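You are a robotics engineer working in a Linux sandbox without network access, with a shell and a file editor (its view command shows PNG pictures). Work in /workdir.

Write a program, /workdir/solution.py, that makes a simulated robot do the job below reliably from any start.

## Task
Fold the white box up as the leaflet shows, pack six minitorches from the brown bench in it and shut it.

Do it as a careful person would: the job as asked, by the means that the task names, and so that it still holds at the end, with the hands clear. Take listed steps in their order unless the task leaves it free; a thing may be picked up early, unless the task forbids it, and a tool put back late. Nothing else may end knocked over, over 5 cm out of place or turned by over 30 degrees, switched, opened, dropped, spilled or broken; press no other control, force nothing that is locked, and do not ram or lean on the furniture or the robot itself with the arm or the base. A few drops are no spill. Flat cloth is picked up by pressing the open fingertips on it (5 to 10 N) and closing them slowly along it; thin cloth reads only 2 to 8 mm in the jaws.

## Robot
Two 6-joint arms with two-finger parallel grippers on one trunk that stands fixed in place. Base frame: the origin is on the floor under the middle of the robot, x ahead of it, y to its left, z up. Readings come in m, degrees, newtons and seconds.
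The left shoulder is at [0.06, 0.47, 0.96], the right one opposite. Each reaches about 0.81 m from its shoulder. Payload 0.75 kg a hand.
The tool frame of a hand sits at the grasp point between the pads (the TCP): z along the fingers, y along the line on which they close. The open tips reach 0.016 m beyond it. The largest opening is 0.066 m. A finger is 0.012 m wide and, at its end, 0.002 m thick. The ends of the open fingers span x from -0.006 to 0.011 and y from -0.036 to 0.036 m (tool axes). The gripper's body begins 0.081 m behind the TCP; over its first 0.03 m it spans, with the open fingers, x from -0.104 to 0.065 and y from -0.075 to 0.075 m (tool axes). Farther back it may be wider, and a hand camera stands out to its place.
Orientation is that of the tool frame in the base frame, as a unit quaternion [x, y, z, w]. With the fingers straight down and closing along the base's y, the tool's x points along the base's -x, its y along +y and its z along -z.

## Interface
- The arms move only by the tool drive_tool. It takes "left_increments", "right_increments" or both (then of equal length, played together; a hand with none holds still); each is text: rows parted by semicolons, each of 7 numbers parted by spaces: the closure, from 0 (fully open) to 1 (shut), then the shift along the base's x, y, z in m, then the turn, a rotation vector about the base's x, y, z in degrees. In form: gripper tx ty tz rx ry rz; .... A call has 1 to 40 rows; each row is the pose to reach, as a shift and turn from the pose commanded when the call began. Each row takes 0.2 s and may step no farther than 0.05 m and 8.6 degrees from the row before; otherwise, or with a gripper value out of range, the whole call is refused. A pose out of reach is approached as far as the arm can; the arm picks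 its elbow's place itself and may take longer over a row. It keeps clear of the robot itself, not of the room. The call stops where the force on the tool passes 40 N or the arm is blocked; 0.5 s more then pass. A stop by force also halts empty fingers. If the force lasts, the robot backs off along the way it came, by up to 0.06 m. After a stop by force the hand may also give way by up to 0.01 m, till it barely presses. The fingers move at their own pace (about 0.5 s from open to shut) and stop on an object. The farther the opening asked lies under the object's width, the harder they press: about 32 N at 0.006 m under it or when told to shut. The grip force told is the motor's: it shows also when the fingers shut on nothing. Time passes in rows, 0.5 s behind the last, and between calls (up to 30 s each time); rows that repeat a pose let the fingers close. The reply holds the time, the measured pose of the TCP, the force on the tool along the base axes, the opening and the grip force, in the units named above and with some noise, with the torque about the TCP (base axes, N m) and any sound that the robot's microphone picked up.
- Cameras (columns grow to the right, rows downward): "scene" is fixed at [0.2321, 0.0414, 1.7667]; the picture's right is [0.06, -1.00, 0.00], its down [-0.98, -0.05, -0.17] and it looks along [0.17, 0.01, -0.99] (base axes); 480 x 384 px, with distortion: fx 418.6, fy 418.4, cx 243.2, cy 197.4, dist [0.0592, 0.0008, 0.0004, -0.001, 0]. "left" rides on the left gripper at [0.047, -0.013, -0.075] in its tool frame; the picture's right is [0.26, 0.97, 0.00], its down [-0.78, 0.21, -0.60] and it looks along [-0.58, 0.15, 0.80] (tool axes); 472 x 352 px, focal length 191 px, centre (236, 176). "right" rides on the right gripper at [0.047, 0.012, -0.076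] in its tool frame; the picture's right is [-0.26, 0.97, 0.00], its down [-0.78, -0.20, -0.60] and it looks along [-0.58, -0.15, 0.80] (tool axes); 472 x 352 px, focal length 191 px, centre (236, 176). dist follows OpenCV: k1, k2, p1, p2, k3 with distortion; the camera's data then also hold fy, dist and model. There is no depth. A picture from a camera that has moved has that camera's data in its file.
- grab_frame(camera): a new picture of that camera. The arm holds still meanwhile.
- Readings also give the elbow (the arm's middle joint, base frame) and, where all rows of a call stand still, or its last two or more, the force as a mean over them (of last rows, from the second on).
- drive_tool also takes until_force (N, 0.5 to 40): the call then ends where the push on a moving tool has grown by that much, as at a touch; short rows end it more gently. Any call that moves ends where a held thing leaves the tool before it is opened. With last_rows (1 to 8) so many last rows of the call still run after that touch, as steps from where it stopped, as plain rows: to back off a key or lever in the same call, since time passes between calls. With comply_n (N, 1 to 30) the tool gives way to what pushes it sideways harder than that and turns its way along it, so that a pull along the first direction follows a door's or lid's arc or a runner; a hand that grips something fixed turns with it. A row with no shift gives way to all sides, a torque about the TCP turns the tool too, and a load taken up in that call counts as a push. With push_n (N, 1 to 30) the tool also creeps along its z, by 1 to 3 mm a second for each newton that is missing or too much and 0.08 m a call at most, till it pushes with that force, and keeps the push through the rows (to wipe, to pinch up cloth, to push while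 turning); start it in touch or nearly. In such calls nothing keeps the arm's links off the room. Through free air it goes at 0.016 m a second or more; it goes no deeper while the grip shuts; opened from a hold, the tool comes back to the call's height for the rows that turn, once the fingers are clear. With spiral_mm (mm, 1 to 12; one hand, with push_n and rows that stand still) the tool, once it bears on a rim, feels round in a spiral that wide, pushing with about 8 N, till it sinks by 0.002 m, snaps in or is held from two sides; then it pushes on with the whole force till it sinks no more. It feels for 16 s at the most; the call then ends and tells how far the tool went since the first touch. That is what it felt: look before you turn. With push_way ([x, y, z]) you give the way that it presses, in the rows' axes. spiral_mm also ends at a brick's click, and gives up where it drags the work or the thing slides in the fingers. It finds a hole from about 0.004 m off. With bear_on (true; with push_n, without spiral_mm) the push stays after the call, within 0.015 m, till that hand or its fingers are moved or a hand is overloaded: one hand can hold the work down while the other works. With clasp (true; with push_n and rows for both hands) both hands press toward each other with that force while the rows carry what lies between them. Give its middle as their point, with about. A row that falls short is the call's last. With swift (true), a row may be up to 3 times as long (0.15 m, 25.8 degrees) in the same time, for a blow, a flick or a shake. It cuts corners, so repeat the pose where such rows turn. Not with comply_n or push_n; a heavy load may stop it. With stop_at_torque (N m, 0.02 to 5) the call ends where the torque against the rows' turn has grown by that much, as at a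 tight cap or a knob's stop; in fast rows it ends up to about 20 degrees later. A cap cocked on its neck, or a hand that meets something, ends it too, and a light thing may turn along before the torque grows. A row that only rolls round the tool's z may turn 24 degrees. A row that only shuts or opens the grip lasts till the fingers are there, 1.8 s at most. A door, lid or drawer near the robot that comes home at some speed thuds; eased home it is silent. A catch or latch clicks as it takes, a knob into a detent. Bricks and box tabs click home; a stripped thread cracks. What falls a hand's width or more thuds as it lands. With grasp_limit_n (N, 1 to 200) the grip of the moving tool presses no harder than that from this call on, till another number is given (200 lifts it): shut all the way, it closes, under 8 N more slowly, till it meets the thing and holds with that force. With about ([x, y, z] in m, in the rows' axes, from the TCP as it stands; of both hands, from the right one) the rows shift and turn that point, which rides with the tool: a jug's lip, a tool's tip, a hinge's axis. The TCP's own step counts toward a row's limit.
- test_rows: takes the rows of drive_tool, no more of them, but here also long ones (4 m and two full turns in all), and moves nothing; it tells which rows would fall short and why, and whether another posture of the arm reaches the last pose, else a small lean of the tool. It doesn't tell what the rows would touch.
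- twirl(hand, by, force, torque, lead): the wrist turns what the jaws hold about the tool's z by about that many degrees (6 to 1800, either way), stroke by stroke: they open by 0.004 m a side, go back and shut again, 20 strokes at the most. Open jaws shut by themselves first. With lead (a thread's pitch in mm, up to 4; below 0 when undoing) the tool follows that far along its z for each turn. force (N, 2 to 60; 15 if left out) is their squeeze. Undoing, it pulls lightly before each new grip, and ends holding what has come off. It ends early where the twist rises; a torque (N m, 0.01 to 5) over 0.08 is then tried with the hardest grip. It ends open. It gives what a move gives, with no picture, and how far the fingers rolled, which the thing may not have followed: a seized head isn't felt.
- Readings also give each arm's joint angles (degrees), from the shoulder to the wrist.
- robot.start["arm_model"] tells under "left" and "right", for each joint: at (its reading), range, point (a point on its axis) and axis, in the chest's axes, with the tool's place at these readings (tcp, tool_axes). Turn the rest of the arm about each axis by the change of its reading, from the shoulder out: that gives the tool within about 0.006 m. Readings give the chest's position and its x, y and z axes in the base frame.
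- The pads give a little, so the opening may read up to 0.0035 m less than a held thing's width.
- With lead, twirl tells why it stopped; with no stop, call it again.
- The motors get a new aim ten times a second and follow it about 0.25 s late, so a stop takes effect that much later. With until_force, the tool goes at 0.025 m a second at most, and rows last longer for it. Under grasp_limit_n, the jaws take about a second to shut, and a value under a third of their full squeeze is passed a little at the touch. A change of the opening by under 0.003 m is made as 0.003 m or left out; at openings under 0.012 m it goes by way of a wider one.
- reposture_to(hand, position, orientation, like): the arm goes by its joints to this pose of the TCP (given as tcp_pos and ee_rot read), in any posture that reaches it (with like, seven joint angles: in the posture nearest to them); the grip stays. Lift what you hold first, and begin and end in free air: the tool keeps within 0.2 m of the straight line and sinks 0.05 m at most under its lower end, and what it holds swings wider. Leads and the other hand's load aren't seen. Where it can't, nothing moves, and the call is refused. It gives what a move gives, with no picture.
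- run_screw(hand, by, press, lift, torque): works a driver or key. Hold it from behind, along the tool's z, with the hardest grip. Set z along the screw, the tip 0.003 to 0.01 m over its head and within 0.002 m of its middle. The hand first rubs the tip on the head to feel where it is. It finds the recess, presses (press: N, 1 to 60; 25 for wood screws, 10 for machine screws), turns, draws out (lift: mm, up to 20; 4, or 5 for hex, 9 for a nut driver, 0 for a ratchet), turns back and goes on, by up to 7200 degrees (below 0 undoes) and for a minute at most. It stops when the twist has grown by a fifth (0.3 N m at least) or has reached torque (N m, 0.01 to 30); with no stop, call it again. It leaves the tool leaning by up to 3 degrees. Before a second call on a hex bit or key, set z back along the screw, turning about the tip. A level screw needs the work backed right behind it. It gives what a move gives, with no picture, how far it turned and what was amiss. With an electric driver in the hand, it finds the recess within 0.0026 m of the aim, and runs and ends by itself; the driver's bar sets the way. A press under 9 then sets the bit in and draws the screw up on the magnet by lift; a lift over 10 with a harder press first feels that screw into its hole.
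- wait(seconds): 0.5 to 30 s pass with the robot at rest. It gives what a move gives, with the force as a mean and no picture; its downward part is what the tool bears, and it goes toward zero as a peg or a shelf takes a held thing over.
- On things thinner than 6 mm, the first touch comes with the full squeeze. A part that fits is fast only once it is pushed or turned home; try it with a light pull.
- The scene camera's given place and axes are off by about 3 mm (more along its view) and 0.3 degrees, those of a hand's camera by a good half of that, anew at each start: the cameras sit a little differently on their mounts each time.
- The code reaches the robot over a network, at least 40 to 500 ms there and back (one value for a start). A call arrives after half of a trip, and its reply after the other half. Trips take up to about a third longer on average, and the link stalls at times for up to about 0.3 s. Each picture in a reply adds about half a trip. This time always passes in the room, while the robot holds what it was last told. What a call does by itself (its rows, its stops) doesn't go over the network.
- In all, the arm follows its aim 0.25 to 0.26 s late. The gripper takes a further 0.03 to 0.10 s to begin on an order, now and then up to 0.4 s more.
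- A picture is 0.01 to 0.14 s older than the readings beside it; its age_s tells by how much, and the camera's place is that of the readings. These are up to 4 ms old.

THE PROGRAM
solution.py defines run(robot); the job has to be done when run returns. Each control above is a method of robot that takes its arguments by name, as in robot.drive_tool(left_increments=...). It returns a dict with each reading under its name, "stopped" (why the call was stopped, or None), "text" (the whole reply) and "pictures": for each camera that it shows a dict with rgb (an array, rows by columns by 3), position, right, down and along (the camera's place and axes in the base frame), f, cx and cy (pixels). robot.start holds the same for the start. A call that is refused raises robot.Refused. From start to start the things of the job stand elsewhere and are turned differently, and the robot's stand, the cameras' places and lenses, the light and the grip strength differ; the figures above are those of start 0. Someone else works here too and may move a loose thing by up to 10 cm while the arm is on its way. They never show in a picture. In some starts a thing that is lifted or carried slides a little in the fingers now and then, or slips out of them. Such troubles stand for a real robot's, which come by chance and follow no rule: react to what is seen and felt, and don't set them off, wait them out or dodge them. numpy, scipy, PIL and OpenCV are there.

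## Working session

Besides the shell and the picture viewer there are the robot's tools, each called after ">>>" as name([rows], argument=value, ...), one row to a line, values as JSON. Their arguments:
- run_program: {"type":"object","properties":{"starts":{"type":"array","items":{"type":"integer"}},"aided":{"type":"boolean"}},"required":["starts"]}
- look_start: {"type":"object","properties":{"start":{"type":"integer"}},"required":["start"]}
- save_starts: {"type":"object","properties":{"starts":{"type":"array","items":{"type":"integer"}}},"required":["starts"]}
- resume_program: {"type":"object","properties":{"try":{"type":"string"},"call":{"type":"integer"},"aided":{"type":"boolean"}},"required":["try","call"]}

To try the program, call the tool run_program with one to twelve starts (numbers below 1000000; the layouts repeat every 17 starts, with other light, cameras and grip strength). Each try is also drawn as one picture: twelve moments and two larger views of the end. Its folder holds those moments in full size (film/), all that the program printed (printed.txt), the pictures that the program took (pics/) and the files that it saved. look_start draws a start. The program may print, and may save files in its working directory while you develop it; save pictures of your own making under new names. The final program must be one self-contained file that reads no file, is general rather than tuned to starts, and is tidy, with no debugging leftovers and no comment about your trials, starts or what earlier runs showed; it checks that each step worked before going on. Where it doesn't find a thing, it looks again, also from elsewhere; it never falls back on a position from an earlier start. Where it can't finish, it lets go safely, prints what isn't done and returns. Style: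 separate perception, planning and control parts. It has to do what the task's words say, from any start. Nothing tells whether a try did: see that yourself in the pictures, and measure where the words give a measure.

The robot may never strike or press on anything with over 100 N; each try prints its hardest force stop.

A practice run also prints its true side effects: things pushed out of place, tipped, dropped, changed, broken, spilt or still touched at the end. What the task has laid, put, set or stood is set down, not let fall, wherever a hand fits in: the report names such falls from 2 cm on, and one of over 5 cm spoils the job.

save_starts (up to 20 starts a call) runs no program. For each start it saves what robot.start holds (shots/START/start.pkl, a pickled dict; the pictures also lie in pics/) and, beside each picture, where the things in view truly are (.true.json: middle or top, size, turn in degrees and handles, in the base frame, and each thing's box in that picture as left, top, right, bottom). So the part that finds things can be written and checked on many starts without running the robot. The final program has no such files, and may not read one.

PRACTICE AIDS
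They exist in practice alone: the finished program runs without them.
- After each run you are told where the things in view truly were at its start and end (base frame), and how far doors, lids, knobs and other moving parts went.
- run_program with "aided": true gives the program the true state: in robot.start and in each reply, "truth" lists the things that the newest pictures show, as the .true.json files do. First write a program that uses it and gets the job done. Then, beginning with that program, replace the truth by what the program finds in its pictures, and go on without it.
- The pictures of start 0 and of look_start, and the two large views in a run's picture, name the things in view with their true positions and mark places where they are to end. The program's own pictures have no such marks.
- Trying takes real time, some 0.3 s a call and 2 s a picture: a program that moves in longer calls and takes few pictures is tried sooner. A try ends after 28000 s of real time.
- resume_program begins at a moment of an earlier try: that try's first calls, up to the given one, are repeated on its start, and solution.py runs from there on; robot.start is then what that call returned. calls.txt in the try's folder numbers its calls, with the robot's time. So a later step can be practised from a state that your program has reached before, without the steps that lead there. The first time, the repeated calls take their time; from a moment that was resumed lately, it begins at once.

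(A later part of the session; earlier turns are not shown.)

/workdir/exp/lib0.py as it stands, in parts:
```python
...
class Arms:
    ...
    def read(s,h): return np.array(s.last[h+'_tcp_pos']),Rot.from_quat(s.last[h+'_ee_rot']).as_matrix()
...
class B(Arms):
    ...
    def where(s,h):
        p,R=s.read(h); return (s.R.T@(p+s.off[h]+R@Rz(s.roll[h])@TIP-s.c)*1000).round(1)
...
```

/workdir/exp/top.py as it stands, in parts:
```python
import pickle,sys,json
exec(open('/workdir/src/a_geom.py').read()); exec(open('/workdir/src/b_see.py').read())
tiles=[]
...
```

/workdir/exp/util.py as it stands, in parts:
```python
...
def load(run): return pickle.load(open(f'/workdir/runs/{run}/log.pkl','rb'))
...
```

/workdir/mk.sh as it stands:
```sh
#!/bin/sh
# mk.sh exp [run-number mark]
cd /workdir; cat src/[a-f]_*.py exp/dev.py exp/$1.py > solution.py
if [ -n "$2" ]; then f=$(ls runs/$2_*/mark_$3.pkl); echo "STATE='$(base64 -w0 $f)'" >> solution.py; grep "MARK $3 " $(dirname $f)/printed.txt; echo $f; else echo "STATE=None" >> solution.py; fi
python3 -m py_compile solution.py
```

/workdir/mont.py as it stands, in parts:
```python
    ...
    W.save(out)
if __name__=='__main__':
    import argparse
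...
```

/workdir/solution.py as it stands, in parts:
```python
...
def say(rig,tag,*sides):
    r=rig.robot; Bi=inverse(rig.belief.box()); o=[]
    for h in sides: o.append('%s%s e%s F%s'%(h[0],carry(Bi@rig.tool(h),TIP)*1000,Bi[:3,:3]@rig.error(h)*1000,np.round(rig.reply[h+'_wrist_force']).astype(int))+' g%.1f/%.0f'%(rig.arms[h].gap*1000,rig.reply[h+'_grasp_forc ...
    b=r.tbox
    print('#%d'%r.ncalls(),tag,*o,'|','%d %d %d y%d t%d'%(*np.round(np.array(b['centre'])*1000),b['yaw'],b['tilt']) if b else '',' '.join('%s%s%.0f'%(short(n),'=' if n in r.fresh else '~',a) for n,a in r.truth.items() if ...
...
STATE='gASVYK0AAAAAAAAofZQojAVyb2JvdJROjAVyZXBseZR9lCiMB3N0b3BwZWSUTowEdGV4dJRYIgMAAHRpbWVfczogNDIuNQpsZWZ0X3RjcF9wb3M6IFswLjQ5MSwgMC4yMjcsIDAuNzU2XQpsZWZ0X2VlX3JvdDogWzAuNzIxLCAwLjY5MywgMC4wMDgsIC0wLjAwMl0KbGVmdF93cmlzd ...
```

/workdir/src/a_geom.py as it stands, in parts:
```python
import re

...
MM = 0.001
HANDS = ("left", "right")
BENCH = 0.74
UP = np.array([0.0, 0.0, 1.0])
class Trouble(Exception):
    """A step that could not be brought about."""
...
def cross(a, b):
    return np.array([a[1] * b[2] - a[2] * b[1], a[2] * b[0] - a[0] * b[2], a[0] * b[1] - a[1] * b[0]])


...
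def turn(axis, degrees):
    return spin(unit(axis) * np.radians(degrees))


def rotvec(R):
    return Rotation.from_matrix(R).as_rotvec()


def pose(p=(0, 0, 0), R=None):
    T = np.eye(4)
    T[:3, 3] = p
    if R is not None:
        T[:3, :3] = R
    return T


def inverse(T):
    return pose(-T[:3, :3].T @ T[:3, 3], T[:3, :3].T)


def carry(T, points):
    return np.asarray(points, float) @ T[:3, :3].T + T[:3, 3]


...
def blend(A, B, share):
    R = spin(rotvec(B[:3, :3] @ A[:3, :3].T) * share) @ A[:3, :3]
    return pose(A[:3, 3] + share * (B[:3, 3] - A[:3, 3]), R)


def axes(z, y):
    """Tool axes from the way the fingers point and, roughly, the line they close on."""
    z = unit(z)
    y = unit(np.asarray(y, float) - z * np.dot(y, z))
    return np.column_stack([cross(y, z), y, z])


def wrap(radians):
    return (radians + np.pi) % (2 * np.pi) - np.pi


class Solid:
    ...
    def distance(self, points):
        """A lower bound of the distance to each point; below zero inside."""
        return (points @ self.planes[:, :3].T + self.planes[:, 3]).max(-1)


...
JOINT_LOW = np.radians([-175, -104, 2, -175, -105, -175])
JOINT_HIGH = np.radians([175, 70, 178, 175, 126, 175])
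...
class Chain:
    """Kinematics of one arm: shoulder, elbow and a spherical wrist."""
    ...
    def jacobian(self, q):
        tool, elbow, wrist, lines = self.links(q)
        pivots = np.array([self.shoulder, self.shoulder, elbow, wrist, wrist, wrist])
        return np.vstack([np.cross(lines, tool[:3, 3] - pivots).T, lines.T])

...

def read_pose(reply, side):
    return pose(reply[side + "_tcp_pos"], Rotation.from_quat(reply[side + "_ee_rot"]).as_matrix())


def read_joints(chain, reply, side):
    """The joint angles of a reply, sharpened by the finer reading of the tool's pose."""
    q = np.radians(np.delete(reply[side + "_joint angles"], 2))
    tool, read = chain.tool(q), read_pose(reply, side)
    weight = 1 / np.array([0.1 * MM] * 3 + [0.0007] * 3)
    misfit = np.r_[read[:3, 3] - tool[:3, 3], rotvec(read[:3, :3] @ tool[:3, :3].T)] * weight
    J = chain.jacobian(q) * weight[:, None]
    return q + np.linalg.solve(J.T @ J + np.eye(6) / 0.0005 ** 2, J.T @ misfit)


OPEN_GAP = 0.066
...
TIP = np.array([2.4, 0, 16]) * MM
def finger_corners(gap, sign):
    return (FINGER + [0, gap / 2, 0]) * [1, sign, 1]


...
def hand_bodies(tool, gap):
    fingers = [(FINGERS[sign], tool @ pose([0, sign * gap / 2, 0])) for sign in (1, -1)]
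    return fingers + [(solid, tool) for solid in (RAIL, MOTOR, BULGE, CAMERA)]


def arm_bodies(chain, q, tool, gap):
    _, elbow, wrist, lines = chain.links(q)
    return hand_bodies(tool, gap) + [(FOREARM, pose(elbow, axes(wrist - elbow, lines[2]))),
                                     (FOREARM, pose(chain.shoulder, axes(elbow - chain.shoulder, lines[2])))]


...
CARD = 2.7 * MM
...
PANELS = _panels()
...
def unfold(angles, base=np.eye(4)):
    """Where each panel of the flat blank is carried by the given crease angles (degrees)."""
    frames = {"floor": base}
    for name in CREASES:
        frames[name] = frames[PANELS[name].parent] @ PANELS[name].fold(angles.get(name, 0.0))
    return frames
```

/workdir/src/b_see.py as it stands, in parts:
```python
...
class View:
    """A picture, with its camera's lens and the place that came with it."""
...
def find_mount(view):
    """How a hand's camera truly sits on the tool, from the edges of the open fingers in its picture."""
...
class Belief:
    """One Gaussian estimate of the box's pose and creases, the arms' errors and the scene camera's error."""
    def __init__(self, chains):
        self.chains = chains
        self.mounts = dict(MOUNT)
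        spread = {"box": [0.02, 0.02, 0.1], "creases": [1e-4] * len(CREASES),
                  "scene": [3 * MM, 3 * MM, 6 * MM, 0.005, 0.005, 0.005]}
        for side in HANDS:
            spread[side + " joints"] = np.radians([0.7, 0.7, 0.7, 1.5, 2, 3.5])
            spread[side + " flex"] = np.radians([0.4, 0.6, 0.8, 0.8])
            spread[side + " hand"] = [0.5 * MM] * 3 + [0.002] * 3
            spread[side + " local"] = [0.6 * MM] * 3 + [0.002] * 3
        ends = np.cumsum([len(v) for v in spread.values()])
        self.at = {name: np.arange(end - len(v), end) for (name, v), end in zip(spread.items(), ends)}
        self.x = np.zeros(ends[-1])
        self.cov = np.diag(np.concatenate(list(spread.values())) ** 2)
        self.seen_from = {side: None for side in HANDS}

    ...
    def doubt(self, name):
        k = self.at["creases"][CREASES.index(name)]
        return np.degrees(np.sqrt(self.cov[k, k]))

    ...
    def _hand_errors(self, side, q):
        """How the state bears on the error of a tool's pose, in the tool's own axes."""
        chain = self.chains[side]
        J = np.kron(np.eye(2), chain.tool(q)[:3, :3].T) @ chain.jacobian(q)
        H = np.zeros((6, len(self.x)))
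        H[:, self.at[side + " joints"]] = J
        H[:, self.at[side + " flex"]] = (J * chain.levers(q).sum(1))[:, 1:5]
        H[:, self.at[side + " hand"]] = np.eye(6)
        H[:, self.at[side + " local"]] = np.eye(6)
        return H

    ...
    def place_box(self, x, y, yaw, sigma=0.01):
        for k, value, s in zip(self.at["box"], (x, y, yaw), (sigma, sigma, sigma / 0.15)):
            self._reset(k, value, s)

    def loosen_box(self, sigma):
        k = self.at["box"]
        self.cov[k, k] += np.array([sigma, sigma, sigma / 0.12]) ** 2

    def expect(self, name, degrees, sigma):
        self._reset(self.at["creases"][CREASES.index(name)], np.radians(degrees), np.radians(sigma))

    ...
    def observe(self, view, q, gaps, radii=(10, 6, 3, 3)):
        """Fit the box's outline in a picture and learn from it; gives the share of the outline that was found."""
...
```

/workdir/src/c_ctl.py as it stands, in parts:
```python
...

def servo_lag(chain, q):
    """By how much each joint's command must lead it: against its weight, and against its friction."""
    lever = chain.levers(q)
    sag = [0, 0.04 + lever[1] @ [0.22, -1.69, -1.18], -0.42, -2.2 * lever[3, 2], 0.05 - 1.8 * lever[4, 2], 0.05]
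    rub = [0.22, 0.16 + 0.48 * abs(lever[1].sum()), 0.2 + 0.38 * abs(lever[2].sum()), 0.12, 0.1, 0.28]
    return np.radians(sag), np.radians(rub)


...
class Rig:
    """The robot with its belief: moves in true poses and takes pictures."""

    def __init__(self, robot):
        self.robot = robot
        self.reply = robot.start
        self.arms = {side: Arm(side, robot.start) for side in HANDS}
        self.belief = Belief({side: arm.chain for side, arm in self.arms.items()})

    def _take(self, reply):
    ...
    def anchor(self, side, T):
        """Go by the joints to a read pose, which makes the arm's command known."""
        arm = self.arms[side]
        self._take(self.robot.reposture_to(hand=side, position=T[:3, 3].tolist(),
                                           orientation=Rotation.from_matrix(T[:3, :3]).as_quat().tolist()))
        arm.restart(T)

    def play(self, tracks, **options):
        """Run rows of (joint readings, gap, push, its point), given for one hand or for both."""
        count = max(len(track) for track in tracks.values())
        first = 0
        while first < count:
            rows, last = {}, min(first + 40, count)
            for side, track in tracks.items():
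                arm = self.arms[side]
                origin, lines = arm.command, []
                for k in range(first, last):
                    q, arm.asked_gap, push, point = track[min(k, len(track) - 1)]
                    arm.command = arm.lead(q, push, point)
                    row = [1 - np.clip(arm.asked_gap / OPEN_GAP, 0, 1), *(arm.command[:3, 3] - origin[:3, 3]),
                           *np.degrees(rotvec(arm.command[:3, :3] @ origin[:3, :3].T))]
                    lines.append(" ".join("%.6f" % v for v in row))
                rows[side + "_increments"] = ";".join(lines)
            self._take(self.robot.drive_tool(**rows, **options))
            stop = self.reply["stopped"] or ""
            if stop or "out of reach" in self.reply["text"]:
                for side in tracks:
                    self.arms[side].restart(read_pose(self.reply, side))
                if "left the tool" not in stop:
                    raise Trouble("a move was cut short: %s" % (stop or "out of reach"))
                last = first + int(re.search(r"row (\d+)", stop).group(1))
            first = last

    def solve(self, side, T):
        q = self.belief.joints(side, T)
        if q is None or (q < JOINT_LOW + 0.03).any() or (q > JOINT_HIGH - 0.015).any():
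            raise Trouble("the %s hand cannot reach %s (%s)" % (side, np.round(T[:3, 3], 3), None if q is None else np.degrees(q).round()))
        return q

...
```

View /workdir/v/a.png

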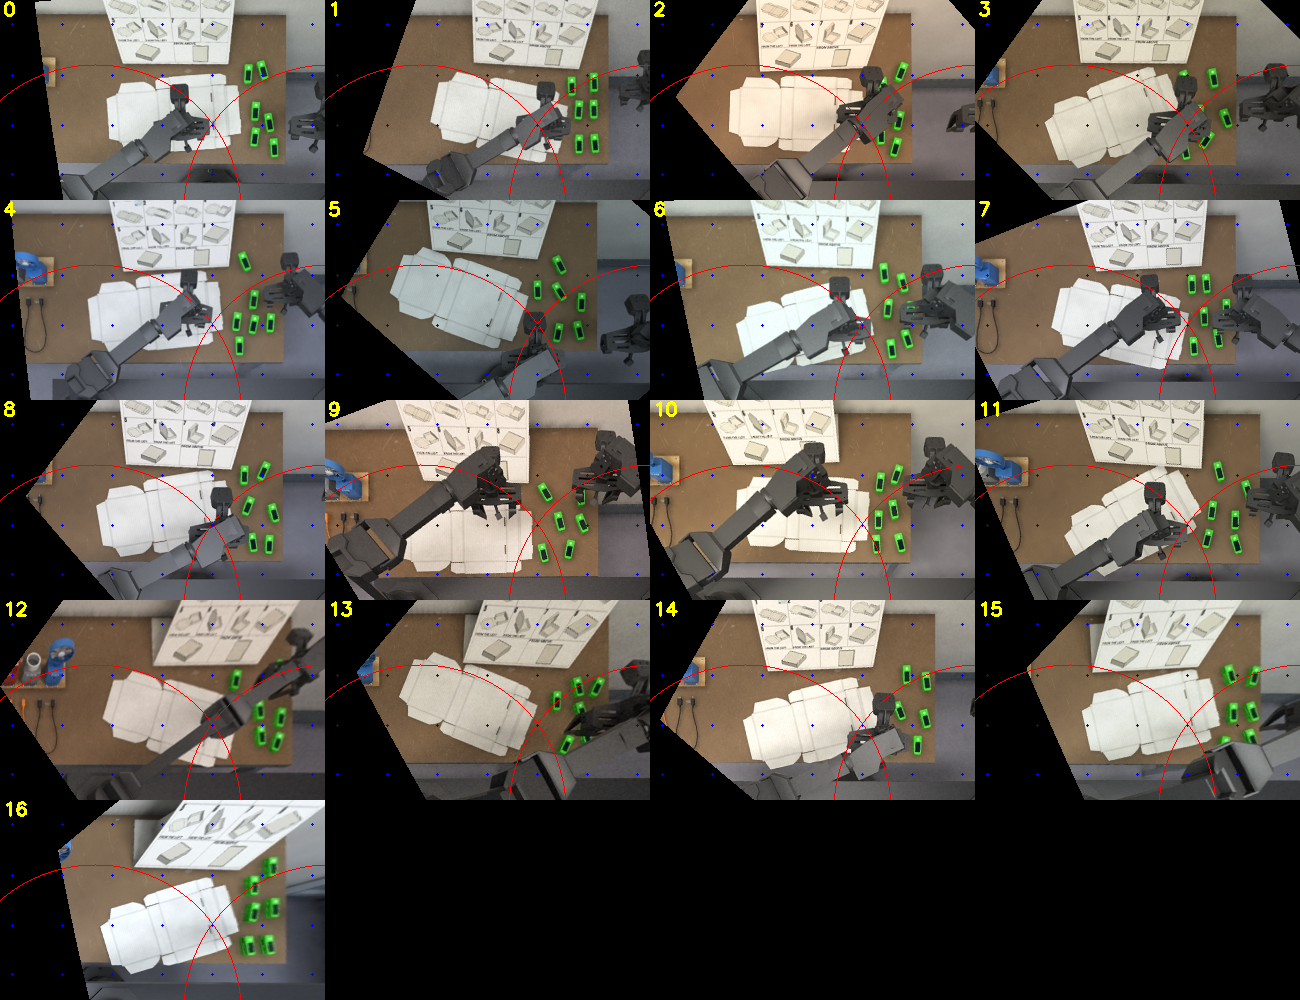

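```bash
cd /workdir && python3 - <<'EOF'
import pickle
for run in('018','019'):
  L=pickle.load(open(f'/workdir/runs/{run}_start9/log.pkl','rb'))
  for n,k,r in L[1:14]:
    if n=='note': continue
    rows=k.get('left_increments','').split(';')
    print(n,len(rows),[x.split()[0][:4] for x in rows if x],r['time_s'],r['left_finger_gap'],r['left_grasp_force'],r['stopped'],[l for l in r['text'].split('\n') if not l.startswith(('left_','right_','chest','time','left j'))])
EOF
```

```text
drive_tool 7 ['0.29', '0.47', '0.64', '0.82', '1.00', '1.00', '1.00'] 44.6 0.0019 33.2 None []
wait 1 [] 75.3 0.0019 32.6 None []
drive_tool 6 ['0.81', '0.63', '0.45', '0.27', '0.09', '0.09'] 77.2 0.0604 2.3 None []
drive_tool 7 ['0.27', '0.45', '0.63', '0.81', '1.00', '1.00', '1.00'] 79.3 0.0019 33.3 None []
drive_tool 5 ['1.00', '1.00', '1.00', '1.00', '1.00'] 81.0 0.0019 33.1 None []
drive_tool 9 ['1.00', '1.00', '1.00', '0.81', '0.63', '0.45', '0.27', '0.09', '0.09'] 83.4 0.0597 0.0 None []
drive_tool 7 ['0.27', '0.45', '0.63', '0.81', '1.00', '1.00', '1.00'] 85.5 0.0034 3.5 None []
drive_tool 9 ['1.00', '1.00', '1.00', '1.00', '1.00', '1.00', '1.00', '1.00', '1.00'] 88.0 0.0042 6.4 None []
drive_tool 12 ['1.00', '1.00', '1.00', '1.00', '1.00', '1.00', '0.81', '0.63', '0.45', '0.27', '0.09', '0.09'] 91.1 0.06 0.1 None []
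drive_tool 7 ['0.27', '0.45', '0.63', '0.81', '1.00', '1.00', '1.00'] 93.2 0.0034 4.2 None []
drive_tool 12 ['1.00', '1.00', '1.00', '1.00', '1.00', '1.00', '1.00', '1.00', '1.00', '1.00', '1.00', '1.00'] 96.4 0.0027 32.9 stopped in row 12 (left hand): the force on the tool passed its limit at 48 N (the readings are from after the stop); the commanded pose is now the measured one ['stops so far: 1, the hardest at 48 N', 'stopped in row 12 (left hand): the force on the tool passed its limit at 48 N (the readings are from after the stop); the commanded pose is now the measured one']
drive_tool 7 ['0.29', '0.47', '0.64', '0.82', '1.00', '1.00', '1.00'] 44.6 0.0019 33.2 None []
drive_tool 8 ['1.00', '1.00', '1.00', '1.00', '1.00', '1.00', '1.00', '1.00'] 46.9 0.0023 33.5 None []
drive_tool 10 ['1.00', '1.00', '1.00', '1.00', '1.00', '0.84', '0.69', '0.54', '0.39', '0.39'] 49.6 0.0395 0.0 None []
drive_tool 6 ['0.54', '0.69', '0.84', '1.00', '1.00', '1.00'] 51.5 0.0019 32.9 None []
drive_tool 8 ['1.00', '1.00', '1.00', '1.00', '1.00', '1.00', '1.00', '1.00'] 53.8 0.0023 33.2 None []
drive_tool 10 ['1.00', '1.00', '1.00', '1.00', '1.00', '0.84', '0.69', '0.54', '0.39', '0.39'] 56.4 0.0403 0.0 None []
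drive_tool 6 ['0.54', '0.69', '0.84', '1.00', '1.00', '1.00'] 58.3 0.003 9.0 None []
drive_tool 8 ['1.00', '1.00', '1.00', '1.00', '1.00', '1.00', '1.00', '1.00'] 60.6 0.003 10.1 None []
wait 1 [] 91.3 0.003 9.4 None []
drive_tool 10 ['1.00', '1.00', '1.00', '1.00', '1.00', '0.84', '0.69', '0.54', '0.39', '0.39'] 94.0 0.0403 0.0 None []
drive_tool 6 ['0.54', '0.69', '0.84', '1.00', '1.00', '1.00'] 95.9 0.0034 5.6 None []
drive_tool 8 ['1.00', '1.00', '1.00', '1.00', '1.00', '1.00', '1.00', '1.00'] 98.2 0.0034 5.8 None []
wait 1 [] 128.8 0.0034 5.8 None []
```

```bash
cd /workdir && python3 - <<'EOF'
s=open('src/b_see.py').read()
s=s.replace('''            spread[side + " joints"] =''','''            spread[side + " stand"] = [4 * MM, 4 * MM, 0.5 * MM]
            spread[side + " joints"] =''')
s=s.replace('''        J = np.kron(np.eye(2), chain.tool(q)[:3, :3].T) @ chain.jacobian(q)
        H = np.zeros((6, len(self.x)))
''','''        R = chain.tool(q)[:3, :3]
        J = np.kron(np.eye(2), R.T) @ chain.jacobian(q)
        H = np.zeros((6, len(self.x)))
        H[:3, self.at[side + " stand"]] = R.T
''')
open('src/b_see.py','w').write(s)
EOF
git init -q . 2>/dev/null; printf 'runs\nshots\npics\nv\n__pycache__\nstart0\n' > .gitignore; git mv -k src/c_ctl.py src/d_ctl.py 2>/dev/null; mv src/c_ctl.py src/d_ctl.py
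cat > src/d_ctl.py <<'EOF'


# ======================================================================================
# Control
# ======================================================================================

STIFFNESS = np.array([75.0, 230.0, 225.0, 60.0, 58.0, 20.0])
LEAST_GAP_CHANGE = 3.2 * MM


def servo_lag(chain, q):
    """By how much each joint's command must lead it: against its weight, and against its friction."""
    lever = chain.levers(q)
    sag = [0, 0.04 + lever[1] @ [0.22, -1.69, -1.18], -0.42, -2.2 * lever[3, 2], 0.05 - 1.8 * lever[4, 2], 0.05]
    rub = [0.22, 0.16 + 0.48 * abs(lever[1].sum()), 0.2 + 0.38 * abs(lever[2].sum()), 0.12, 0.1, 0.28]
    return np.radians(sag), np.radians(rub)


class Arm:
    """What has been asked of one arm: the joint readings wanted, and the command that should bring them."""

    def __init__(self, side, start):
        self.side = side
        self.chain = Chain(side, start)
        self.q = read_joints(self.chain, start, side)
        self.gap = start[side + "_finger_gap"]
        self.asked_gap = OPEN_GAP
        self.restart(self.chain.tool(self.q))

    def restart(self, command):
        self.command = command
        self.goal = self.q.copy()
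        self.push, self.strain, self.slide, self.trim = NO_PUSH, np.zeros(6), np.zeros(6), np.zeros(6)

    def lead(self, q, push, point):
        """The pose to command next, so that the joints come to read q while a point of the tool pushes."""
        strain = self.chain.jacobian(q).T @ np.r_[push, cross(self.chain.tool(q)[:3, :3] @ point, push)] / STIFFNESS
        self.slide = np.clip(self.slide + (q - self.goal + strain - self.strain) / np.radians(0.04), -1, 1)
        self.trim *= np.exp(-np.abs(q - self.goal).sum() / 0.3)
        self.goal, self.push, self.strain = q, push, strain
        sag, rub = servo_lag(self.chain, q)
        return self.chain.tool(q + strain + sag + rub * self.slide + self.trim)

    def correct(self):
        """Lean the command against the error that is left."""
        error = self.goal - self.q
        off = np.abs(error) > np.radians([0.06, 0.06, 0.08, 0.15, 0.15, 0.4])
        back = off & (np.sign(error) != np.sign(self.slide))
        self.trim += np.where(back, 0.6, 0.9) * error * off
        self.slide = np.where(back, 0.7 * np.sign(error), self.slide)

    def spell(self, rows, final):
        """The text of drive_tool for rows of (joint readings, gap, push, its point)."""
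        origin, lines = self.command, []
        for q, gap, push, point in rows:
            if abs(gap - self.asked_gap) > LEAST_GAP_CHANGE or gap == final:
                self.asked_gap = gap
            self.command = self.lead(q, push, point)
            row = [1 - np.clip(self.asked_gap / OPEN_GAP, 0, 1), *(self.command[:3, 3] - origin[:3, 3]),
                   *np.degrees(rotvec(self.command[:3, :3] @ origin[:3, :3].T))]
            lines.append(" ".join("%.6f" % v for v in row))
        return ";".join(lines)


class Rig:
    """The robot with its belief: moves in true poses and takes pictures."""

    def __init__(self, robot):
        self.robot = robot
        self.reply = robot.start
        self.arms = {side: Arm(side, robot.start) for side in HANDS}
        self.belief = Belief({side: arm.chain for side, arm in self.arms.items()})
        self.lost_hold = False

    def _take(self, reply):
        self.reply = reply
        for side, arm in self.arms.items():
            arm.q = read_joints(arm.chain, reply, side)
            arm.gap = reply[side + "_finger_gap"]

    def q(self):
        return {side: arm.q for side, arm in self.arms.items()}

    def gaps(self):
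        return {side: arm.gap for side, arm in self.arms.items()}

    def squeeze(self, side):
        return self.reply[side + "_grasp_force"]

    def tool(self, side):
        return self.belief.tool(side, self.arms[side].q)

    def aimed(self, side):
        return self.belief.tool(side, self.arms[side].goal)

    def error(self, side):
        return carry(self.tool(side), TIP) - carry(self.aimed(side), TIP)

    def wait(self, seconds):
        self._take(self.robot.wait(seconds=seconds))

    def picture(self, camera):
        return View(camera, self.robot.grab_frame(camera=camera)["pictures"][camera])

    def look(self, camera, **how):
        return self.belief.observe(self.picture(camera), self.q(), self.gaps(), **how)

    def anchor(self, side, T):
        """Go by the joints to a read pose, which makes the arm's command known."""
        self._take(self.robot.reposture_to(hand=side, position=T[:3, 3].tolist(),
                                           orientation=Rotation.from_matrix(T[:3, :3]).as_quat().tolist()))
        self.arms[side].restart(T)

    def solve(self, side, T):
        q = self.belief.joints(side, T)
        if joint_room(q) < 0:
            raise Trouble("the %s hand cannot reach %s" % (side, np.round(T[:3, 3], 3)))
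        return q

    def _swing(self, side, q, end):
        """Joint readings along a straight line in joint space, easing into its end."""
        path = [self.arms[side].chain.tool(q + (end - q) * share) for share in np.linspace(0, 1, 13)]
        pace = max(max(np.linalg.norm(B[:3, 3] - A[:3, 3]) / 0.036, angle_between(A, B) / 6.8) for A, B in zip(path, path[1:]))
        count = int(np.ceil(12 * pace + 1e-3))
        return [q + (end - q) * share for share in np.r_[np.arange(1, count) / count, 1 - 0.3 / count, 1]]

    def _line(self, side, last, station, gap):
        """Joint readings that lead the station's point of the tool to it in a straight line."""
        A, B = last.T @ pose(station.point), station.T @ pose(station.point)
        count = int(np.ceil(max(np.linalg.norm(B[:3, 3] - A[:3, 3]) / station.step, angle_between(A, B) / 6.5,
                                np.linalg.norm(station.push - last.push) / 7, abs(gap - last.gap) / 0.013, 1e-3)))
        return [self.solve(side, blend(A, B, k / count) @ pose(-station.point)) for k in range(1, count + 1)]

    def track(self, side, stations):
        arm = self.arms[side]
        last, q, rows = Station(self.aimed(side), arm.asked_gap, arm.push), arm.goal, []
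        for station in stations:
            gap = last.gap if station.gap is None else station.gap
            path = self._line(side, last, station, gap) if station.step else self._swing(side, q, self.solve(side, station.T))
            for k, q in enumerate(path + path[-1:] * station.dwell, 1):
                left = max(1 - k / len(path), 0)
                rows.append((q, gap + (last.gap - gap) * left, station.push + (last.push - station.push) * left, station.point))
            last = Station(station.T, gap, station.push)
        return rows

    def play(self, tracks, **options):
        """Run rows for one hand or for both; a call that ends as a held thing leaves is taken up again."""
        count = max(len(rows) for rows in tracks.values())
        tracks = {side: rows + rows[-1:] * (count - len(rows)) for side, rows in tracks.items()}
        first, self.lost_hold = 0, False
        while first < count:
            last = min(first + 40, count)
            texts = {side + "_increments": self.arms[side].spell(rows[first:last], rows[-1][1]) for side, rows in tracks.items()}
            self._take(self.robot.drive_tool(**texts, **options))
            stop = self.reply["stopped"] or ""
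            if stop or "out of reach" in self.reply["text"]:
                for side in tracks:
                    self.arms[side].restart(read_pose(self.reply, side))
                if "left the tool" not in stop:
                    raise Trouble("a move was cut short (%s)" % (stop or "out of reach"))
                self.lost_hold = True
                last = first + int(re.search(r"row (\d+)", stop).group(1)) - 1
            first = last

    def move(self, left=None, right=None, **options):
        self.play({side: self.track(side, way) for side, way in zip(HANDS, (left, right)) if way}, **options)

    def go(self, side, *stations, **options):
        self.move(**{side: stations}, **options)

    def settle(self, *sides, within=1.0 * MM, tries=2):
        """In free air, bring the fingertips to where they are aimed."""
        for _ in range(tries):
            off = [side for side in sides if np.linalg.norm(self.error(side)) > within]
            if not off:
                return
            for side in off:
                self.arms[side].correct()
            self.play({side: [(self.arms[side].goal, self.arms[side].asked_gap, NO_PUSH, TIP)] for side in off})
EOF
python3 - <<'EOF'
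s=open('/workdir/src/a_geom.py').read()
s=s.replace('''def wrap(radians):''','''def angle_between(A, B):
    return np.degrees(np.arccos(np.clip((np.trace(B[:3, :3] @ A[:3, :3].T) - 1) / 2, -1, 1)))


def sin(degrees):
    return np.sin(np.radians(degrees))


def cos(degrees):
    return np.cos(np.radians(degrees))


def wrap(radians):''')
s=s.replace('''def read_pose(reply''','''def joint_room(q):
    """How far joint angles are from their limits and from the stretched arm (radians); below zero if too near."""
    if q is None:
        return -1.0
    return min((q - JOINT_LOW - 0.05).min(), (JOINT_HIGH - 0.02 - q).min(), q[2] - 0.45)


def read_pose(reply''')
open('/workdir/src/a_geom.py','w').write(s)
EOF
cat > src/c_plan.py <<'EOF'


# ======================================================================================
# Planning (places are given in millimetres, in a frame that is named with them)
# ======================================================================================

NO_PUSH = np.zeros(3)
DOWN = -UP
SWING = 0
TOP = CARD / MM


class Station:
    """A pose of the tool on its way, with the opening and the push (a force at a point of the tool) wanted there.

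    That point goes there in a straight line, by step metres a row; with step SWING the arm goes by its joints.
    """

    def __init__(self, T, gap=None, push=NO_PUSH, point=TIP, step=0.03, dwell=0):
        self.T, self.gap, self.push, self.point, self.step, self.dwell = T, gap, push, point, step, dwell


def station(frame, spot, R, point=TIP / MM, gap=None, push=NO_PUSH, step=30, dwell=0):
    """The station that has a point of the tool at a spot, with the tool's axes R."""
    point = np.asarray(point, float) * MM
    return Station(frame @ pose(np.asarray(spot, float) * MM - R @ point, R), None if gap is None else gap * MM,
                   frame[:3, :3] @ np.asarray(push, float), point, step * MM, dwell)


def raised(T, millimetres, gap=None, step=30):
    return Station(pose(UP * millimetres * MM) @ T, None if gap is None else gap * MM, step=step * MM)


def hand_axes(heading, lean=0.0, tilt=0.0, flip=1):
    """Tool axes with the fingers down and closing along a heading (degrees from x).

    The fingertips then swing toward that heading by lean, and to its left by tilt; flip turns the tool half round.
    """
    R = axes([sin(lean) * cos(tilt), sin(tilt), -cos(lean) * cos(tilt)], flip * np.array([cos(lean), 0, sin(lean)]))
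    return turn(UP, heading) @ R


def low_corner(R):
    """The x, in the tool's frame, of the lower end of a fingertip."""
    return np.interp(R[2, 0], [-0.05, 0.05], [7.4, -2.6])


def edge_points(corners, spacing):
    """Points along all lines between the corners of a small convex body."""
    return np.concatenate([np.linspace(a, b, int(np.linalg.norm(b - a) / spacing) + 2)
                           for a, b in itertools.combinations(corners, 2)])


def rim_points(frames, but=()):
    return np.concatenate([carry(frames[name], PANELS[name].rim[::3]) for name in PANELS if name not in but])


def body_points(bodies):
    return np.concatenate([carry(frame, edge_points(solid.corners, 0.03)) for solid, frame in bodies])


def clearance(bodies, points):
    """The least distance of placed solids from the bench and from the given points."""
    least = min(carry(frame, solid.corners)[:, 2].min() for solid, frame in bodies) - BENCH
    return min([least] + [solid.distance(carry(inverse(frame), points)).min() for solid, frame in bodies])


def choose(belief, side, options, stations_of, points, cost=lambda option: 0.0):
    """The option whose stations leave the most room to the joints, and to the hand's body among the points."""
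    def worth(option):
        joints, room = 0.25, 0.03
        last = None
        for s in stations_of(option):
            q = belief.chains[side].joints(s.T)
            joints = min(joints, joint_room(q))
            if joints < 0.02 or (last is not None and abs(q[5] - last[5]) > np.pi):
                return -np.inf
            last = q
            room = min(room, clearance(hand_bodies(s.T, 0)[2:], points))
        return joints / 0.25 + 2 * room / 0.03 - cost(option) if room > 2 * MM else -np.inf

    worths = [worth(option) for option in options]
    if max(worths) == -np.inf:
        raise Trouble("the %s hand finds no way to its work" % side)
    return options[int(np.argmax(worths))]


class Lever:
    """Raises a flat panel with one hand: a fingertip stands by the crease, the other pad takes the free edge."""

    INSET = 5.0
    STROKE = 52.0

    def __init__(self, name, width, along, tilt, flip):
        panel = PANELS[name]
        self.width, self.tilt, self.flip = width, tilt, flip
        across = np.abs(panel.axis) * along * MM
        self.local = pose(panel.hinge * [1, 1, 0] + across, turn(UP, np.degrees(np.arctan2(*panel.outward[1::-1]))))

    def at(self, box, lean, span, press=0.0, height=0.0, inset=INSET, gap=None, **pace):
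        """The pivot finger's tip by the crease, the other finger span away, the hand leaning inward."""
        R = hand_axes(0, lean, self.tilt, self.flip)
        return station(box @ self.local, (-inset - 2, 0, TOP + height), R, (low_corner(R), -self.flip * (span / 2 + 2.2), 16),
                       span if gap is None else gap, DOWN * press, **pace)

    def span(self, degrees):
        return self.INSET + self.width * cos(degrees) - 1

    def level(self):
        """The lean at which the outer finger touches the bench while the pivot finger stands on the card."""
        return -np.degrees(np.arcsin(2.5 / self.span(0)))

    def extremes(self, box):
        return [self.at(box, self.level(), self.span(0) + 5, height=70), self.at(box, self.level(), self.span(0) + 5),
                self.at(box, self.STROKE, self.span(0)), self.at(box, 0, 3), self.at(box, 33, 3)]


FINGER_SKIN = edge_points(finger_corners(0, 1)[:8], 3 * MM)


def against(frames, name, spot, R, gap, fingers=(1, -1), press=0.0, **more):
    """The station at which the fingers, with their tips over a spot of the flat panel, bear on its outer face."""
    panel, frame = PANELS[name], frames[name]
    skin = np.concatenate([(FINGER_SKIN + [0, gap * MM / 2, 0]) * [1, sign, 1] for sign in fingers])
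    point = TIP + [0, np.mean(fingers) * (gap / 2 + 1.2) * MM, 0]
    R = frame[:3, :3].T @ frames["floor"][:3, :3] @ R
    local = (skin - point) @ R.T + np.r_[spot, 0] * MM
    over = panel.solid.distance(local * [1, 1, 0] + [0, 0, CARD / 2]) < 0
    depth = local[over, 2].max() / MM
    return station(frame, (*spot, press - depth), R, point / MM, gap, **more)
EOF
sed -i 's/^import re$/import itertools\nimport re/' src/a_geom.py
cat > src/e_job.py <<'EOF'


# ======================================================================================
# The job
# ======================================================================================

PARK = {side: pose([0.26, 0.52 * sign, 1.05], axes(DOWN, [0, 1, 0])) for side, sign in zip(HANDS, (1, -1))}
WORK_X = 0.365
SET = 67.0
LEVERS = {"near side": (48.1, (-30, 0, 30, 55)), "far side": (48.1, (0, 30, 55)), "ridge": (54.3, (-20, 0)),
          "flap": (38.0, (0,)), "near wing": (39.7, (205, 230)), "far wing": (39.7, (205, 230))}


class Job:
    def __init__(self, robot):
        self.rig = Rig(robot)
        self.belief = self.rig.belief

    def box(self):
        return self.belief.box()

    def obstacles(self, side, but=()):
        other = HANDS[1 - HANDS.index(side)]
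        arm = self.rig.arms[other]
        return np.concatenate([rim_points(self.belief.frames(), but),
                               body_points(arm_bodies(arm.chain, arm.q, self.rig.tool(other), arm.gap)[:7])])

    def plan_lever(self, name):
        width, places = LEVERS[name]
        levers = [Lever(name, width, *option) for option in itertools.product(places, (0, -12, 12, -24, 24), (1, -1))]
        return choose(self.belief, "left", levers, lambda lever: lever.extremes(self.box()), self.obstacles("left"),
                      lambda lever: abs(lever.tilt) / 30)

    def pry(self, name, lever, strokes):
        """Work a flat panel up stroke by stroke; gives the angle at which it stays, roughly."""
        rig, level = self.rig, lever.level()
        wide = min(lever.span(0) + 5.5, 66)
        rig.go("left", lever.at(self.box(), level, wide, height=75, step=SWING))
        self.look("left")
        rig.go("left", lever.at(self.box(), level, wide, height=14), lever.at(self.box(), level, wide, height=4, step=5))
        rig.settle("left")
        box, rest = self.box(), 0.0
        for _ in range(strokes):
            span = lever.span(rest)
            rig.go("left", lever.at(box, level, wide, 22, step=3),
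                   lever.at(box, level, span, 22, gap=span - 7, dwell=3), grasp_limit_n=9)
            self.tell("pinched")
            rig.go("left", lever.at(box, 20, span, 14, gap=span - 7), lever.at(box, lever.STROKE, span - 1, 9, gap=span - 7, dwell=4))
            self.tell("stroke")
            held = not rig.lost_hold and rig.squeeze("left") > 4
            rest = 0.55 * (rest + 1.1 * lever.STROKE - 8) if held else max(rest, 4)
            rig.go("left", lever.at(box, lever.STROKE - 8, min(span + 12, 66), 6), lever.at(box, level, wide, 6))
            self.tell("upright")
            if rest > 33:
                break
        return rest

    def crease(self, name):
        """Fold a flat panel up and past upright, so that it stays up; ends holding it upright."""
        rig, lever = self.rig, self.plan_lever(name)
        rest = self.pry(name, lever, 4)
        box = self.box()
        rig.go("left", lever.at(box, 0, lever.span(rest), 10), lever.at(box, 0, 8, 10, inset=2), grasp_limit_n=200)
        rig.go("left", lever.at(box, 0, 3, 6, inset=1.5, gap=0, dwell=2), lever.at(box, 34, 3, 4, 0.5, 2, gap=0, dwell=16))
        self.tell("overbent")
        self.belief.expect(name, SET, 4)
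        return lever

    def let_go(self, lever):
        box = self.box()
        self.rig.go("left", lever.at(box, 0, 3, 0, 0.5, 1.5, gap=0), lever.at(box, 0, 12, 0, 3, 2), lever.at(box, 0, 34, 0, 6, 2),
                    lever.at(box, 0, 40, 0, 25, 4), lever.at(box, 0, 40, 0, 80, 4))
        self.belief.loosen_box(3 * MM)
        self.tell("let go")

    def fold_sides(self, y):
        lever = self.crease("near side")
        start, goal = self.box(), pose([WORK_X, y, BENCH])
        self.rig.go("left", lever.at(start, 0, 3, 0, 0.5, 1.5, gap=0), lever.at(start, 0, 3, 0, 3, 1.5, gap=0),
                    lever.at(goal, 0, 3, 0, 3, 1.5, gap=0, step=15), lever.at(goal, 0, 3, 0, 0.5, 1.5, gap=0, dwell=1))
        self.belief.place_box(WORK_X, y, 0, 5 * MM)
        self.let_go(lever)
        self.look("scene")
        self.let_go(self.crease("far side"))

    def hold_down(self, side, spot, options, force, points):
        """Plan how shut fingers press on the card; gives the stations down to it."""
        def way(option):
            R = hand_axes(*option)
            drop = -((np.vstack([finger_corners(0, sign) for sign in (1, -1)]) - TIP) @ R.T)[:, 2].min() / MM
            return [station(self.box(), (*spot, TOP + drop + height), R, gap=0, push=DOWN * press, step=step)
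                    for height, press, step in ((80, 0, SWING), (12, 0, 30), (0, 0, 5), (0, force, 5))]

        return way(choose(self.belief, side, options, way, points))

    def ear_way(self, name, R):
        angles = self.belief.angles()
        outline = PANELS[name].outline / MM
        spot = np.sign(outline[0]) * [134, 83 + 32]
        way = []
        for degrees, press in ((0, -8), (10, 0), (35, 0), (60, 0), (85, 0), (105, 0), (120, 1), (100, 0), (66, -5)):
            frames = unfold({**angles, name: degrees}, self.box())
            way.append(against(frames, name, spot, R, 0, press=press, step=12, dwell=12 * (degrees == 120)))
        return [raised(way[0].T, 55, 0, SWING), raised(way[0].T, 25)] + way + [raised(way[-1].T, 45)]

    def fold_ears(self):
        rig = self.rig
        points = self.obstacles("right")
        rig.go("right", *self.hold_down("right", (-10, -165), [(0, -10, t, f) for t in (30,) for f in (1, -1)], 12, points))
        self.tell("held")
        self.belief.loosen_box(2 * MM)
        self.look("scene")
        for name in ("far back ear", "far front ear", "near front ear", "near back ear"):
            options = [hand_axes(0, lean, tilt, flip) for lean in (0, 15) for tilt in (0, -15, -28) for flip in (1, -1)]
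            R = choose(self.belief, "left", options, lambda R: self.ear_way(name, R)[::3], self.obstacles("left"),
                       lambda R: 1 + R[2, 2])
            way = self.ear_way(name, R)
            rig.go("left", *way[:9])
            self.tell("bent " + name)
            rig.go("left", *way[9:])
            self.tell("free")
            self.belief.expect(name, SET, 6)
        rig.go("right", raised(rig.aimed("right"), 0), raised(rig.aimed("right"), 90))
EOF
cat > exp/dev.py <<'EOF'

import pickle, time
np.set_printoptions(precision=1,suppress=True,linewidth=200)
NAMES={'left side':'near side','right side':'far side','left back ear':'near back ear','left front ear':'near front ear','right back ear':'far back ear','right front ear':'far front ear','back wall':'back','front wall':'front','wall top':'ridge','inner wall':'inner','lid':'lid','lid flap':'flap','left lid wing':'near wing','right lid wing':'far wing'}
def short(n): return ''.join(w[0] for w in n.split()).upper() if ' ' in n else n
class Rec:
    def __init__(s,robot):
        s.base=0; s.r=robot; s.start=robot.start; s.log=[('start',{},robot.start)]; s.Refused=robot.Refused; s.truth={}; s.tbox=None; s.fresh=set(); s.t=0; s.eat(robot.start)
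    def eat(s,r):
        s.t=r.get('time_s',s.t)
        if 'truth' in r: s.fresh=set()
        for t in r.get('truth',[]):
            if t['name']=='white box': s.tbox=t
            elif t['name'].startswith('white box') and 'now' in t: s.truth[NAMES[t['name'][10:]]]=t['now']; s.fresh.add(NAMES[t['name'][10:]])
    def __getattr__(s,n):
        f=getattr(s.r,n)
        def g(**k):
            r=f(**k); s.log.append((n,k,r)); s.eat(r)
            odd=[l for l in r.get('text','').split('\n') if l and not l.startswith(('left_','right_','chest','time','left j','right j','stops so far','truth'))]
            if odd and n!='grab_frame': print('   #%d SAYS'%s.ncalls(),[o[:110] for o in odd])
            return r
        return g
    def note(s,*a): s.log.append(('note',{},a))
    def ncalls(s): return s.base+sum(1 for l in s.log if l[0] not in('note','start'))
    def save(s): pickle.dump(s.log,open('log.pkl','wb'))
def tell(job,tag):
    rig=job.rig; r=rig.robot; Bi=inverse(rig.belief.box()); o=[]
    for h in HANDS:
        p=carry(Bi@rig.tool(h),TIP)*1000
        if p[2]<200 and abs(p[1])<400: o.append('%s%s e%s g%.1f/%.0f'%(h[0],np.round(p).astype(int),np.round(Bi[:3,:3]@rig.error(h)*1000).astype(int),rig.arms[h].gap*1000,rig.squeeze(h)))
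    b=r.tbox
    print('#%d %.0fs'%(r.ncalls(),r.t),tag,*o,'|','%d %d %d y%d t%d'%(*np.round(np.array(b['centre'])*1000),b['yaw'],b['tilt']) if b else '',' '.join('%s%.0f'%(short(n),a) for n,a in r.truth.items() if abs(a)>2 and n in r.fresh))
def snap(rig,cam,**k):
    v=rig.picture(cam); rig.robot.note('belief',cam,rig.belief.x.copy(),rig.belief.cov.copy(),rig.q(),rig.gaps(),dict(rig.belief.mounts)); return v
def see(job,cam,**k):
    rig=job.rig
    if cam!='scene' and rig.belief.seen_from[cam] is None: k.setdefault('radii',(25,16,10,6,3,3))
    v=snap(rig,cam); s=rig.belief.observe(v,rig.q(),rig.gaps(),**k); b=rig.belief.x[:3]
    print('  see',cam,'%.2f'%s,b[:2]*1000,'%.1f'%np.degrees(b[2]),' '.join('%s%.0f(%.0f)'%(short(n),a,rig.belief.doubt(n)) for n,a in rig.belief.angles().items() if abs(a)>2)); return s
Job.tell=tell; Job.look=see
def begin(robot):
    job=Job(robot); rig=job.rig; B=rig.belief
    for h in HANDS: B.mounts[h]=find_mount(View(h,robot.start['pictures'][h]))
    b=robot.tbox; B.place_box(*b['centre'][:2],np.radians(b['yaw']),0.004)
    for h in HANDS: rig.anchor(h,PARK[h])
    job.look('scene',radii=(6,3,3))
    return job
def run(robot):
    r=Rec(robot)
    try: main(r)
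    except Trouble as e: print('TROUBLE',e)
    finally: r.save()
def mark(job,name):
    rig=job.rig; r=rig.robot
    blob=pickle.dumps(({k:v for k,v in job.__dict__.items() if k not in('rig','belief')},rig.__dict__|{'robot':None,'reply':{k:v for k,v in rig.reply.items() if k not in('pictures','truth')},'arms':{h:a.__dict__|{'chain':a.chain.__dict__} for h,a in rig.arms.items()},'belief':{k:v for k,v in rig.belief.__dict__.items() if k!='chains'}},r.ncalls(),r.truth,r.tbox))
    open('mark_%s.pkl'%name,'wb').write(blob); print('MARK',name,r.ncalls())
def restore(robot):
    import base64
    j,d,robot.base,robot.truth,robot.tbox=pickle.loads(base64.b64decode(STATE))
    def make(c,d): o=c.__new__(c); o.__dict__.update(d); return o
    arms={h:make(Arm,a|{'chain':make(Chain,a['chain'])}) for h,a in d['arms'].items()}
    rig=make(Rig,d|{'robot':robot,'arms':arms,'belief':make(Belief,d['belief']|{'chains':{h:a.chain for h,a in arms.items()}})})
    return make(Job,j|{'rig':rig,'belief':rig.belief})
EOF
cat > exp/e9.py <<'EOF'
def main(robot):
    job=begin(robot)
    job.fold_sides(0.22); mark(job,'sides')
    job.fold_ears(); mark(job,'ears')
    job.look('scene')
EOF
./mk.sh e9
cat > exp/fake.py <<'EOF'
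"""Dry run of solution.py on an ideal robot (no physics, no pictures): checks reach, row limits, time."""
import sys,pickle,json,numpy as np,time as _t
src=open('/workdir/solution.py').read(); G={}
exec(compile(src,'solution.py','exec'),G)
class Refused(Exception): pass
class Fake:
    Refused=Refused
    def __init__(s,n):
        s.start=pickle.load(open(f'/workdir/shots/{n}/start.pkl','rb')); s.start['truth']=json.load(open(f'/workdir/shots/{n}/pics/000_scene.true.json'))['things']
        s.ch={h:G['Chain'](h,s.start) for h in G['HANDS']}; s.cmd={h:G['read_pose'](s.start,h) for h in s.ch}; s.gap={h:.066 for h in s.ch}; s.t=0; s.n=0; s.rows=[]
    def reply(s):
        s.n+=1; s.t+=0.8; r={'stopped':None,'text':'','time_s':s.t}
        for h,c in s.ch.items():
            q=c.joints(s.cmd[h]); assert q is not None,'command out of reach'
            q=q-G['servo_lag'](c,q)[0]; T=c.tool(q)
            r|={h+'_tcp_pos':T[:3,3],h+'_ee_rot':G['Rotation'].from_matrix(T[:3,:3]).as_quat(),h+'_joint angles':np.insert(np.degrees(q),2,0),h+'_finger_gap':s.gap[h],h+'_grasp_force':9,h+'_wrist_force':[0,0,0]}
        return r
    def reposture_to(s,hand,position,orientation): s.cmd[hand]=G['pose'](position,G['Rotation'].from_quat(orientation).as_matrix()); s.t+=2; return s.reply()
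    def wait(s,seconds): s.t+=seconds-.5; return s.reply()
    def grab_frame(s,camera): s.t+=.4; return {'pictures':s.start['pictures']}
    def drive_tool(s,**k):
        for h in s.ch:
            if h+'_increments' in k:
                o=s.cmd[h]; rows=[np.array(r.split(),float) for r in k[h+'_increments'].split(';')]; assert len(rows)<=40
                for r in rows:
                    T=G['pose'](o[:3,3]+r[1:4],G['spin'](np.radians(r[4:]))@o[:3,:3])
                    d,a=np.linalg.norm(T[:3,3]-s.cmd[h][:3,3]),G['angle_between'](T,s.cmd[h])
                    if d>.05 or a>8.6: print('ROW TOO LONG',s.n,h,d,a)
                    q=s.ch[h].joints(T)
                    if q is None or (q>G['JOINT_HIGH']).any() or (q<G['JOINT_LOW']).any(): print('COMMAND BEYOND LIMIT',s.n,h,None if q is None else np.degrees(q))
                    elif abs(q[4])<.15: print('near wrist singularity',s.n,h,np.degrees(q))
                    s.cmd[h]=T; s.gap[h]=(1-r[0])*.066
        s.t+=.2*len(rows); return s.reply()
G['Job'].look=lambda *a,**k:1.0
if '-q' in sys.argv: G['Job'].tell=lambda *a:None
G['mark']=lambda *a:None
if __name__=='__main__':
  for n in [int(a) for a in sys.argv[1:] if a[0]!='-']:
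    f=Fake(n); t=_t.process_time()
    try: G['main'](G['Rec'](f))
    except G['Trouble'] as e:
        import traceback; print('TROUBLE',e,[x.name for x in traceback.extract_tb(e.__traceback__)][1:])
    print('start',n,'calls',f.n,'sim %.0f s'%f.t,'cpu %.1f'%(_t.process_time()-t))
EOF
python3 exp/fake.py 0; python3 exp/fake.py -q 1 3 5 11 12 15
```

```text
#7 17s pinched l[-135   50  -28] e[-12  20 -29] g45.1/9 | 453 84 741 y4 t0 
#8 20s stroke l[-112   35    7] e[ -1   5 -17] g45.1/9 | 453 84 741 y4 t0 
#9 23s upright l[-130   34   -2] e[-4  4 -3] g57.6/9 | 453 84 741 y4 t0 
#10 25s pinched l[-132   49  -27] e[-11  19 -29] g39.8/9 | 453 84 741 y4 t0 
#11 29s stroke l[-111   35    5] e[ -1   5 -18] g39.8/9 | 453 84 741 y4 t0 
#12 31s upright l[-130   34   -2] e[-4  4 -3] g57.6/9 | 453 84 741 y4 t0 
#14 39s overbent l[-101   33   -5] e[  0   3 -10] g0.0/9 | 453 84 741 y4 t0 
#16 46s let go l[-116   27   86] e[ 2 -3  4] g40.0/9 | 453 84 741 y4 t0 
#21 59s pinched l[109   7 -22] e[-14   7 -23] g45.1/9 | 453 84 741 y4 t0 
#22 62s stroke l[100   6   4] e[-12   6 -20] g45.1/9 | 453 84 741 y4 t0 
#23 65s upright l[122   4 -11] e[ -3   4 -13] g57.6/9 | 453 84 741 y4 t0 
#24 68s pinched l[106   6 -20] e[-14   6 -22] g39.8/9 | 453 84 741 y4 t0 
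#25 71s stroke l[98  6  2] e[-12   6 -20] g39.8/9 | 453 84 741 y4 t0 
#26 74s upright l[122   4 -11] e[ -3   4 -13] g57.6/9 | 453 84 741 y4 t0 
#28 81s overbent l[93  4 -7] e[ -8   4 -12] g0.0/9 | 453 84 741 y4 t0 
#29 85s let go l[122  -1  91] e[ 4 -1  8] g40.0/9 | 453 84 741 y4 t0 
#30 92s held l[122  -1  91] e[ 4 -1  8] g40.0/9 r[ -24 -182  -30] e[-14 -17 -35] g0.0/9 | 453 84 741 y4 t0 
#31 99s bent far back ear l[84 73 40] e[-1 -2 -4] g0.0/9 r[ -24 -182  -30] e[-14 -17 -35] g0.0/9 | 453 84 741 y4 t0 
#32 101s free l[ 99 114  91] e[4 0 6] g0.0/9 r[ -24 -182  -30] e[-14 -17 -35] g0.0/9 | 453 84 741 y4 t0 
#33 109s bent far front ear l[ 85 -75  49] e[1 1 5] g0.0/9 r[ -24 -182  -30] e[-14 -17 -35] g0.0/9 | 453 84 741 y4 t0 
#34 111s free l[  99 -124   93] e[ 2 -4 10] g0.0/9 r[ -24 -182  -30] e[-14 -17 -35] g0.0/9 | 453 84 741 y4 t0 
#35 119s bent near front ear l[-83 -75  47] e[1 1 3] g0.0/9 r[ -24 -182  -30] e[-14 -17 -35] g0.0/9 | 453 84 741 y4 t0 
#36 121s free l[ -96 -124   90] e[ 1 -4  6] g0.0/9 r[ -24 -182  -30] e[-14 -17 -35] g0.0/9 | 453 84 741 y4 t0 
#37 129s bent near back ear l[-85  73  42] e[ 0 -1 -1] g0.0/9 r[ -24 -182  -30] e[-14 -17 -35] g0.0/9 | 453 84 741 y4 t0 
#38 132s free l[-91 114  88] e[ 3 -1  3] g0.0/9 r[ -24 -182  -30] e[-14 -17 -35] g0.0/9 | 453 84 741 y4 t0 
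start 0 calls 39 sim 133 s cpu 0.8
start 1 calls 39 sim 133 s cpu 0.8
start 3 calls 39 sim 128 s cpu 0.8
start 5 calls 39 sim 132 s cpu 0.8
start 11 calls 39 sim 129 s cpu 0.8
start 12 calls 39 sim 132 s cpu 0.8
start 15 calls 39 sim 134 s cpu 0.8
```

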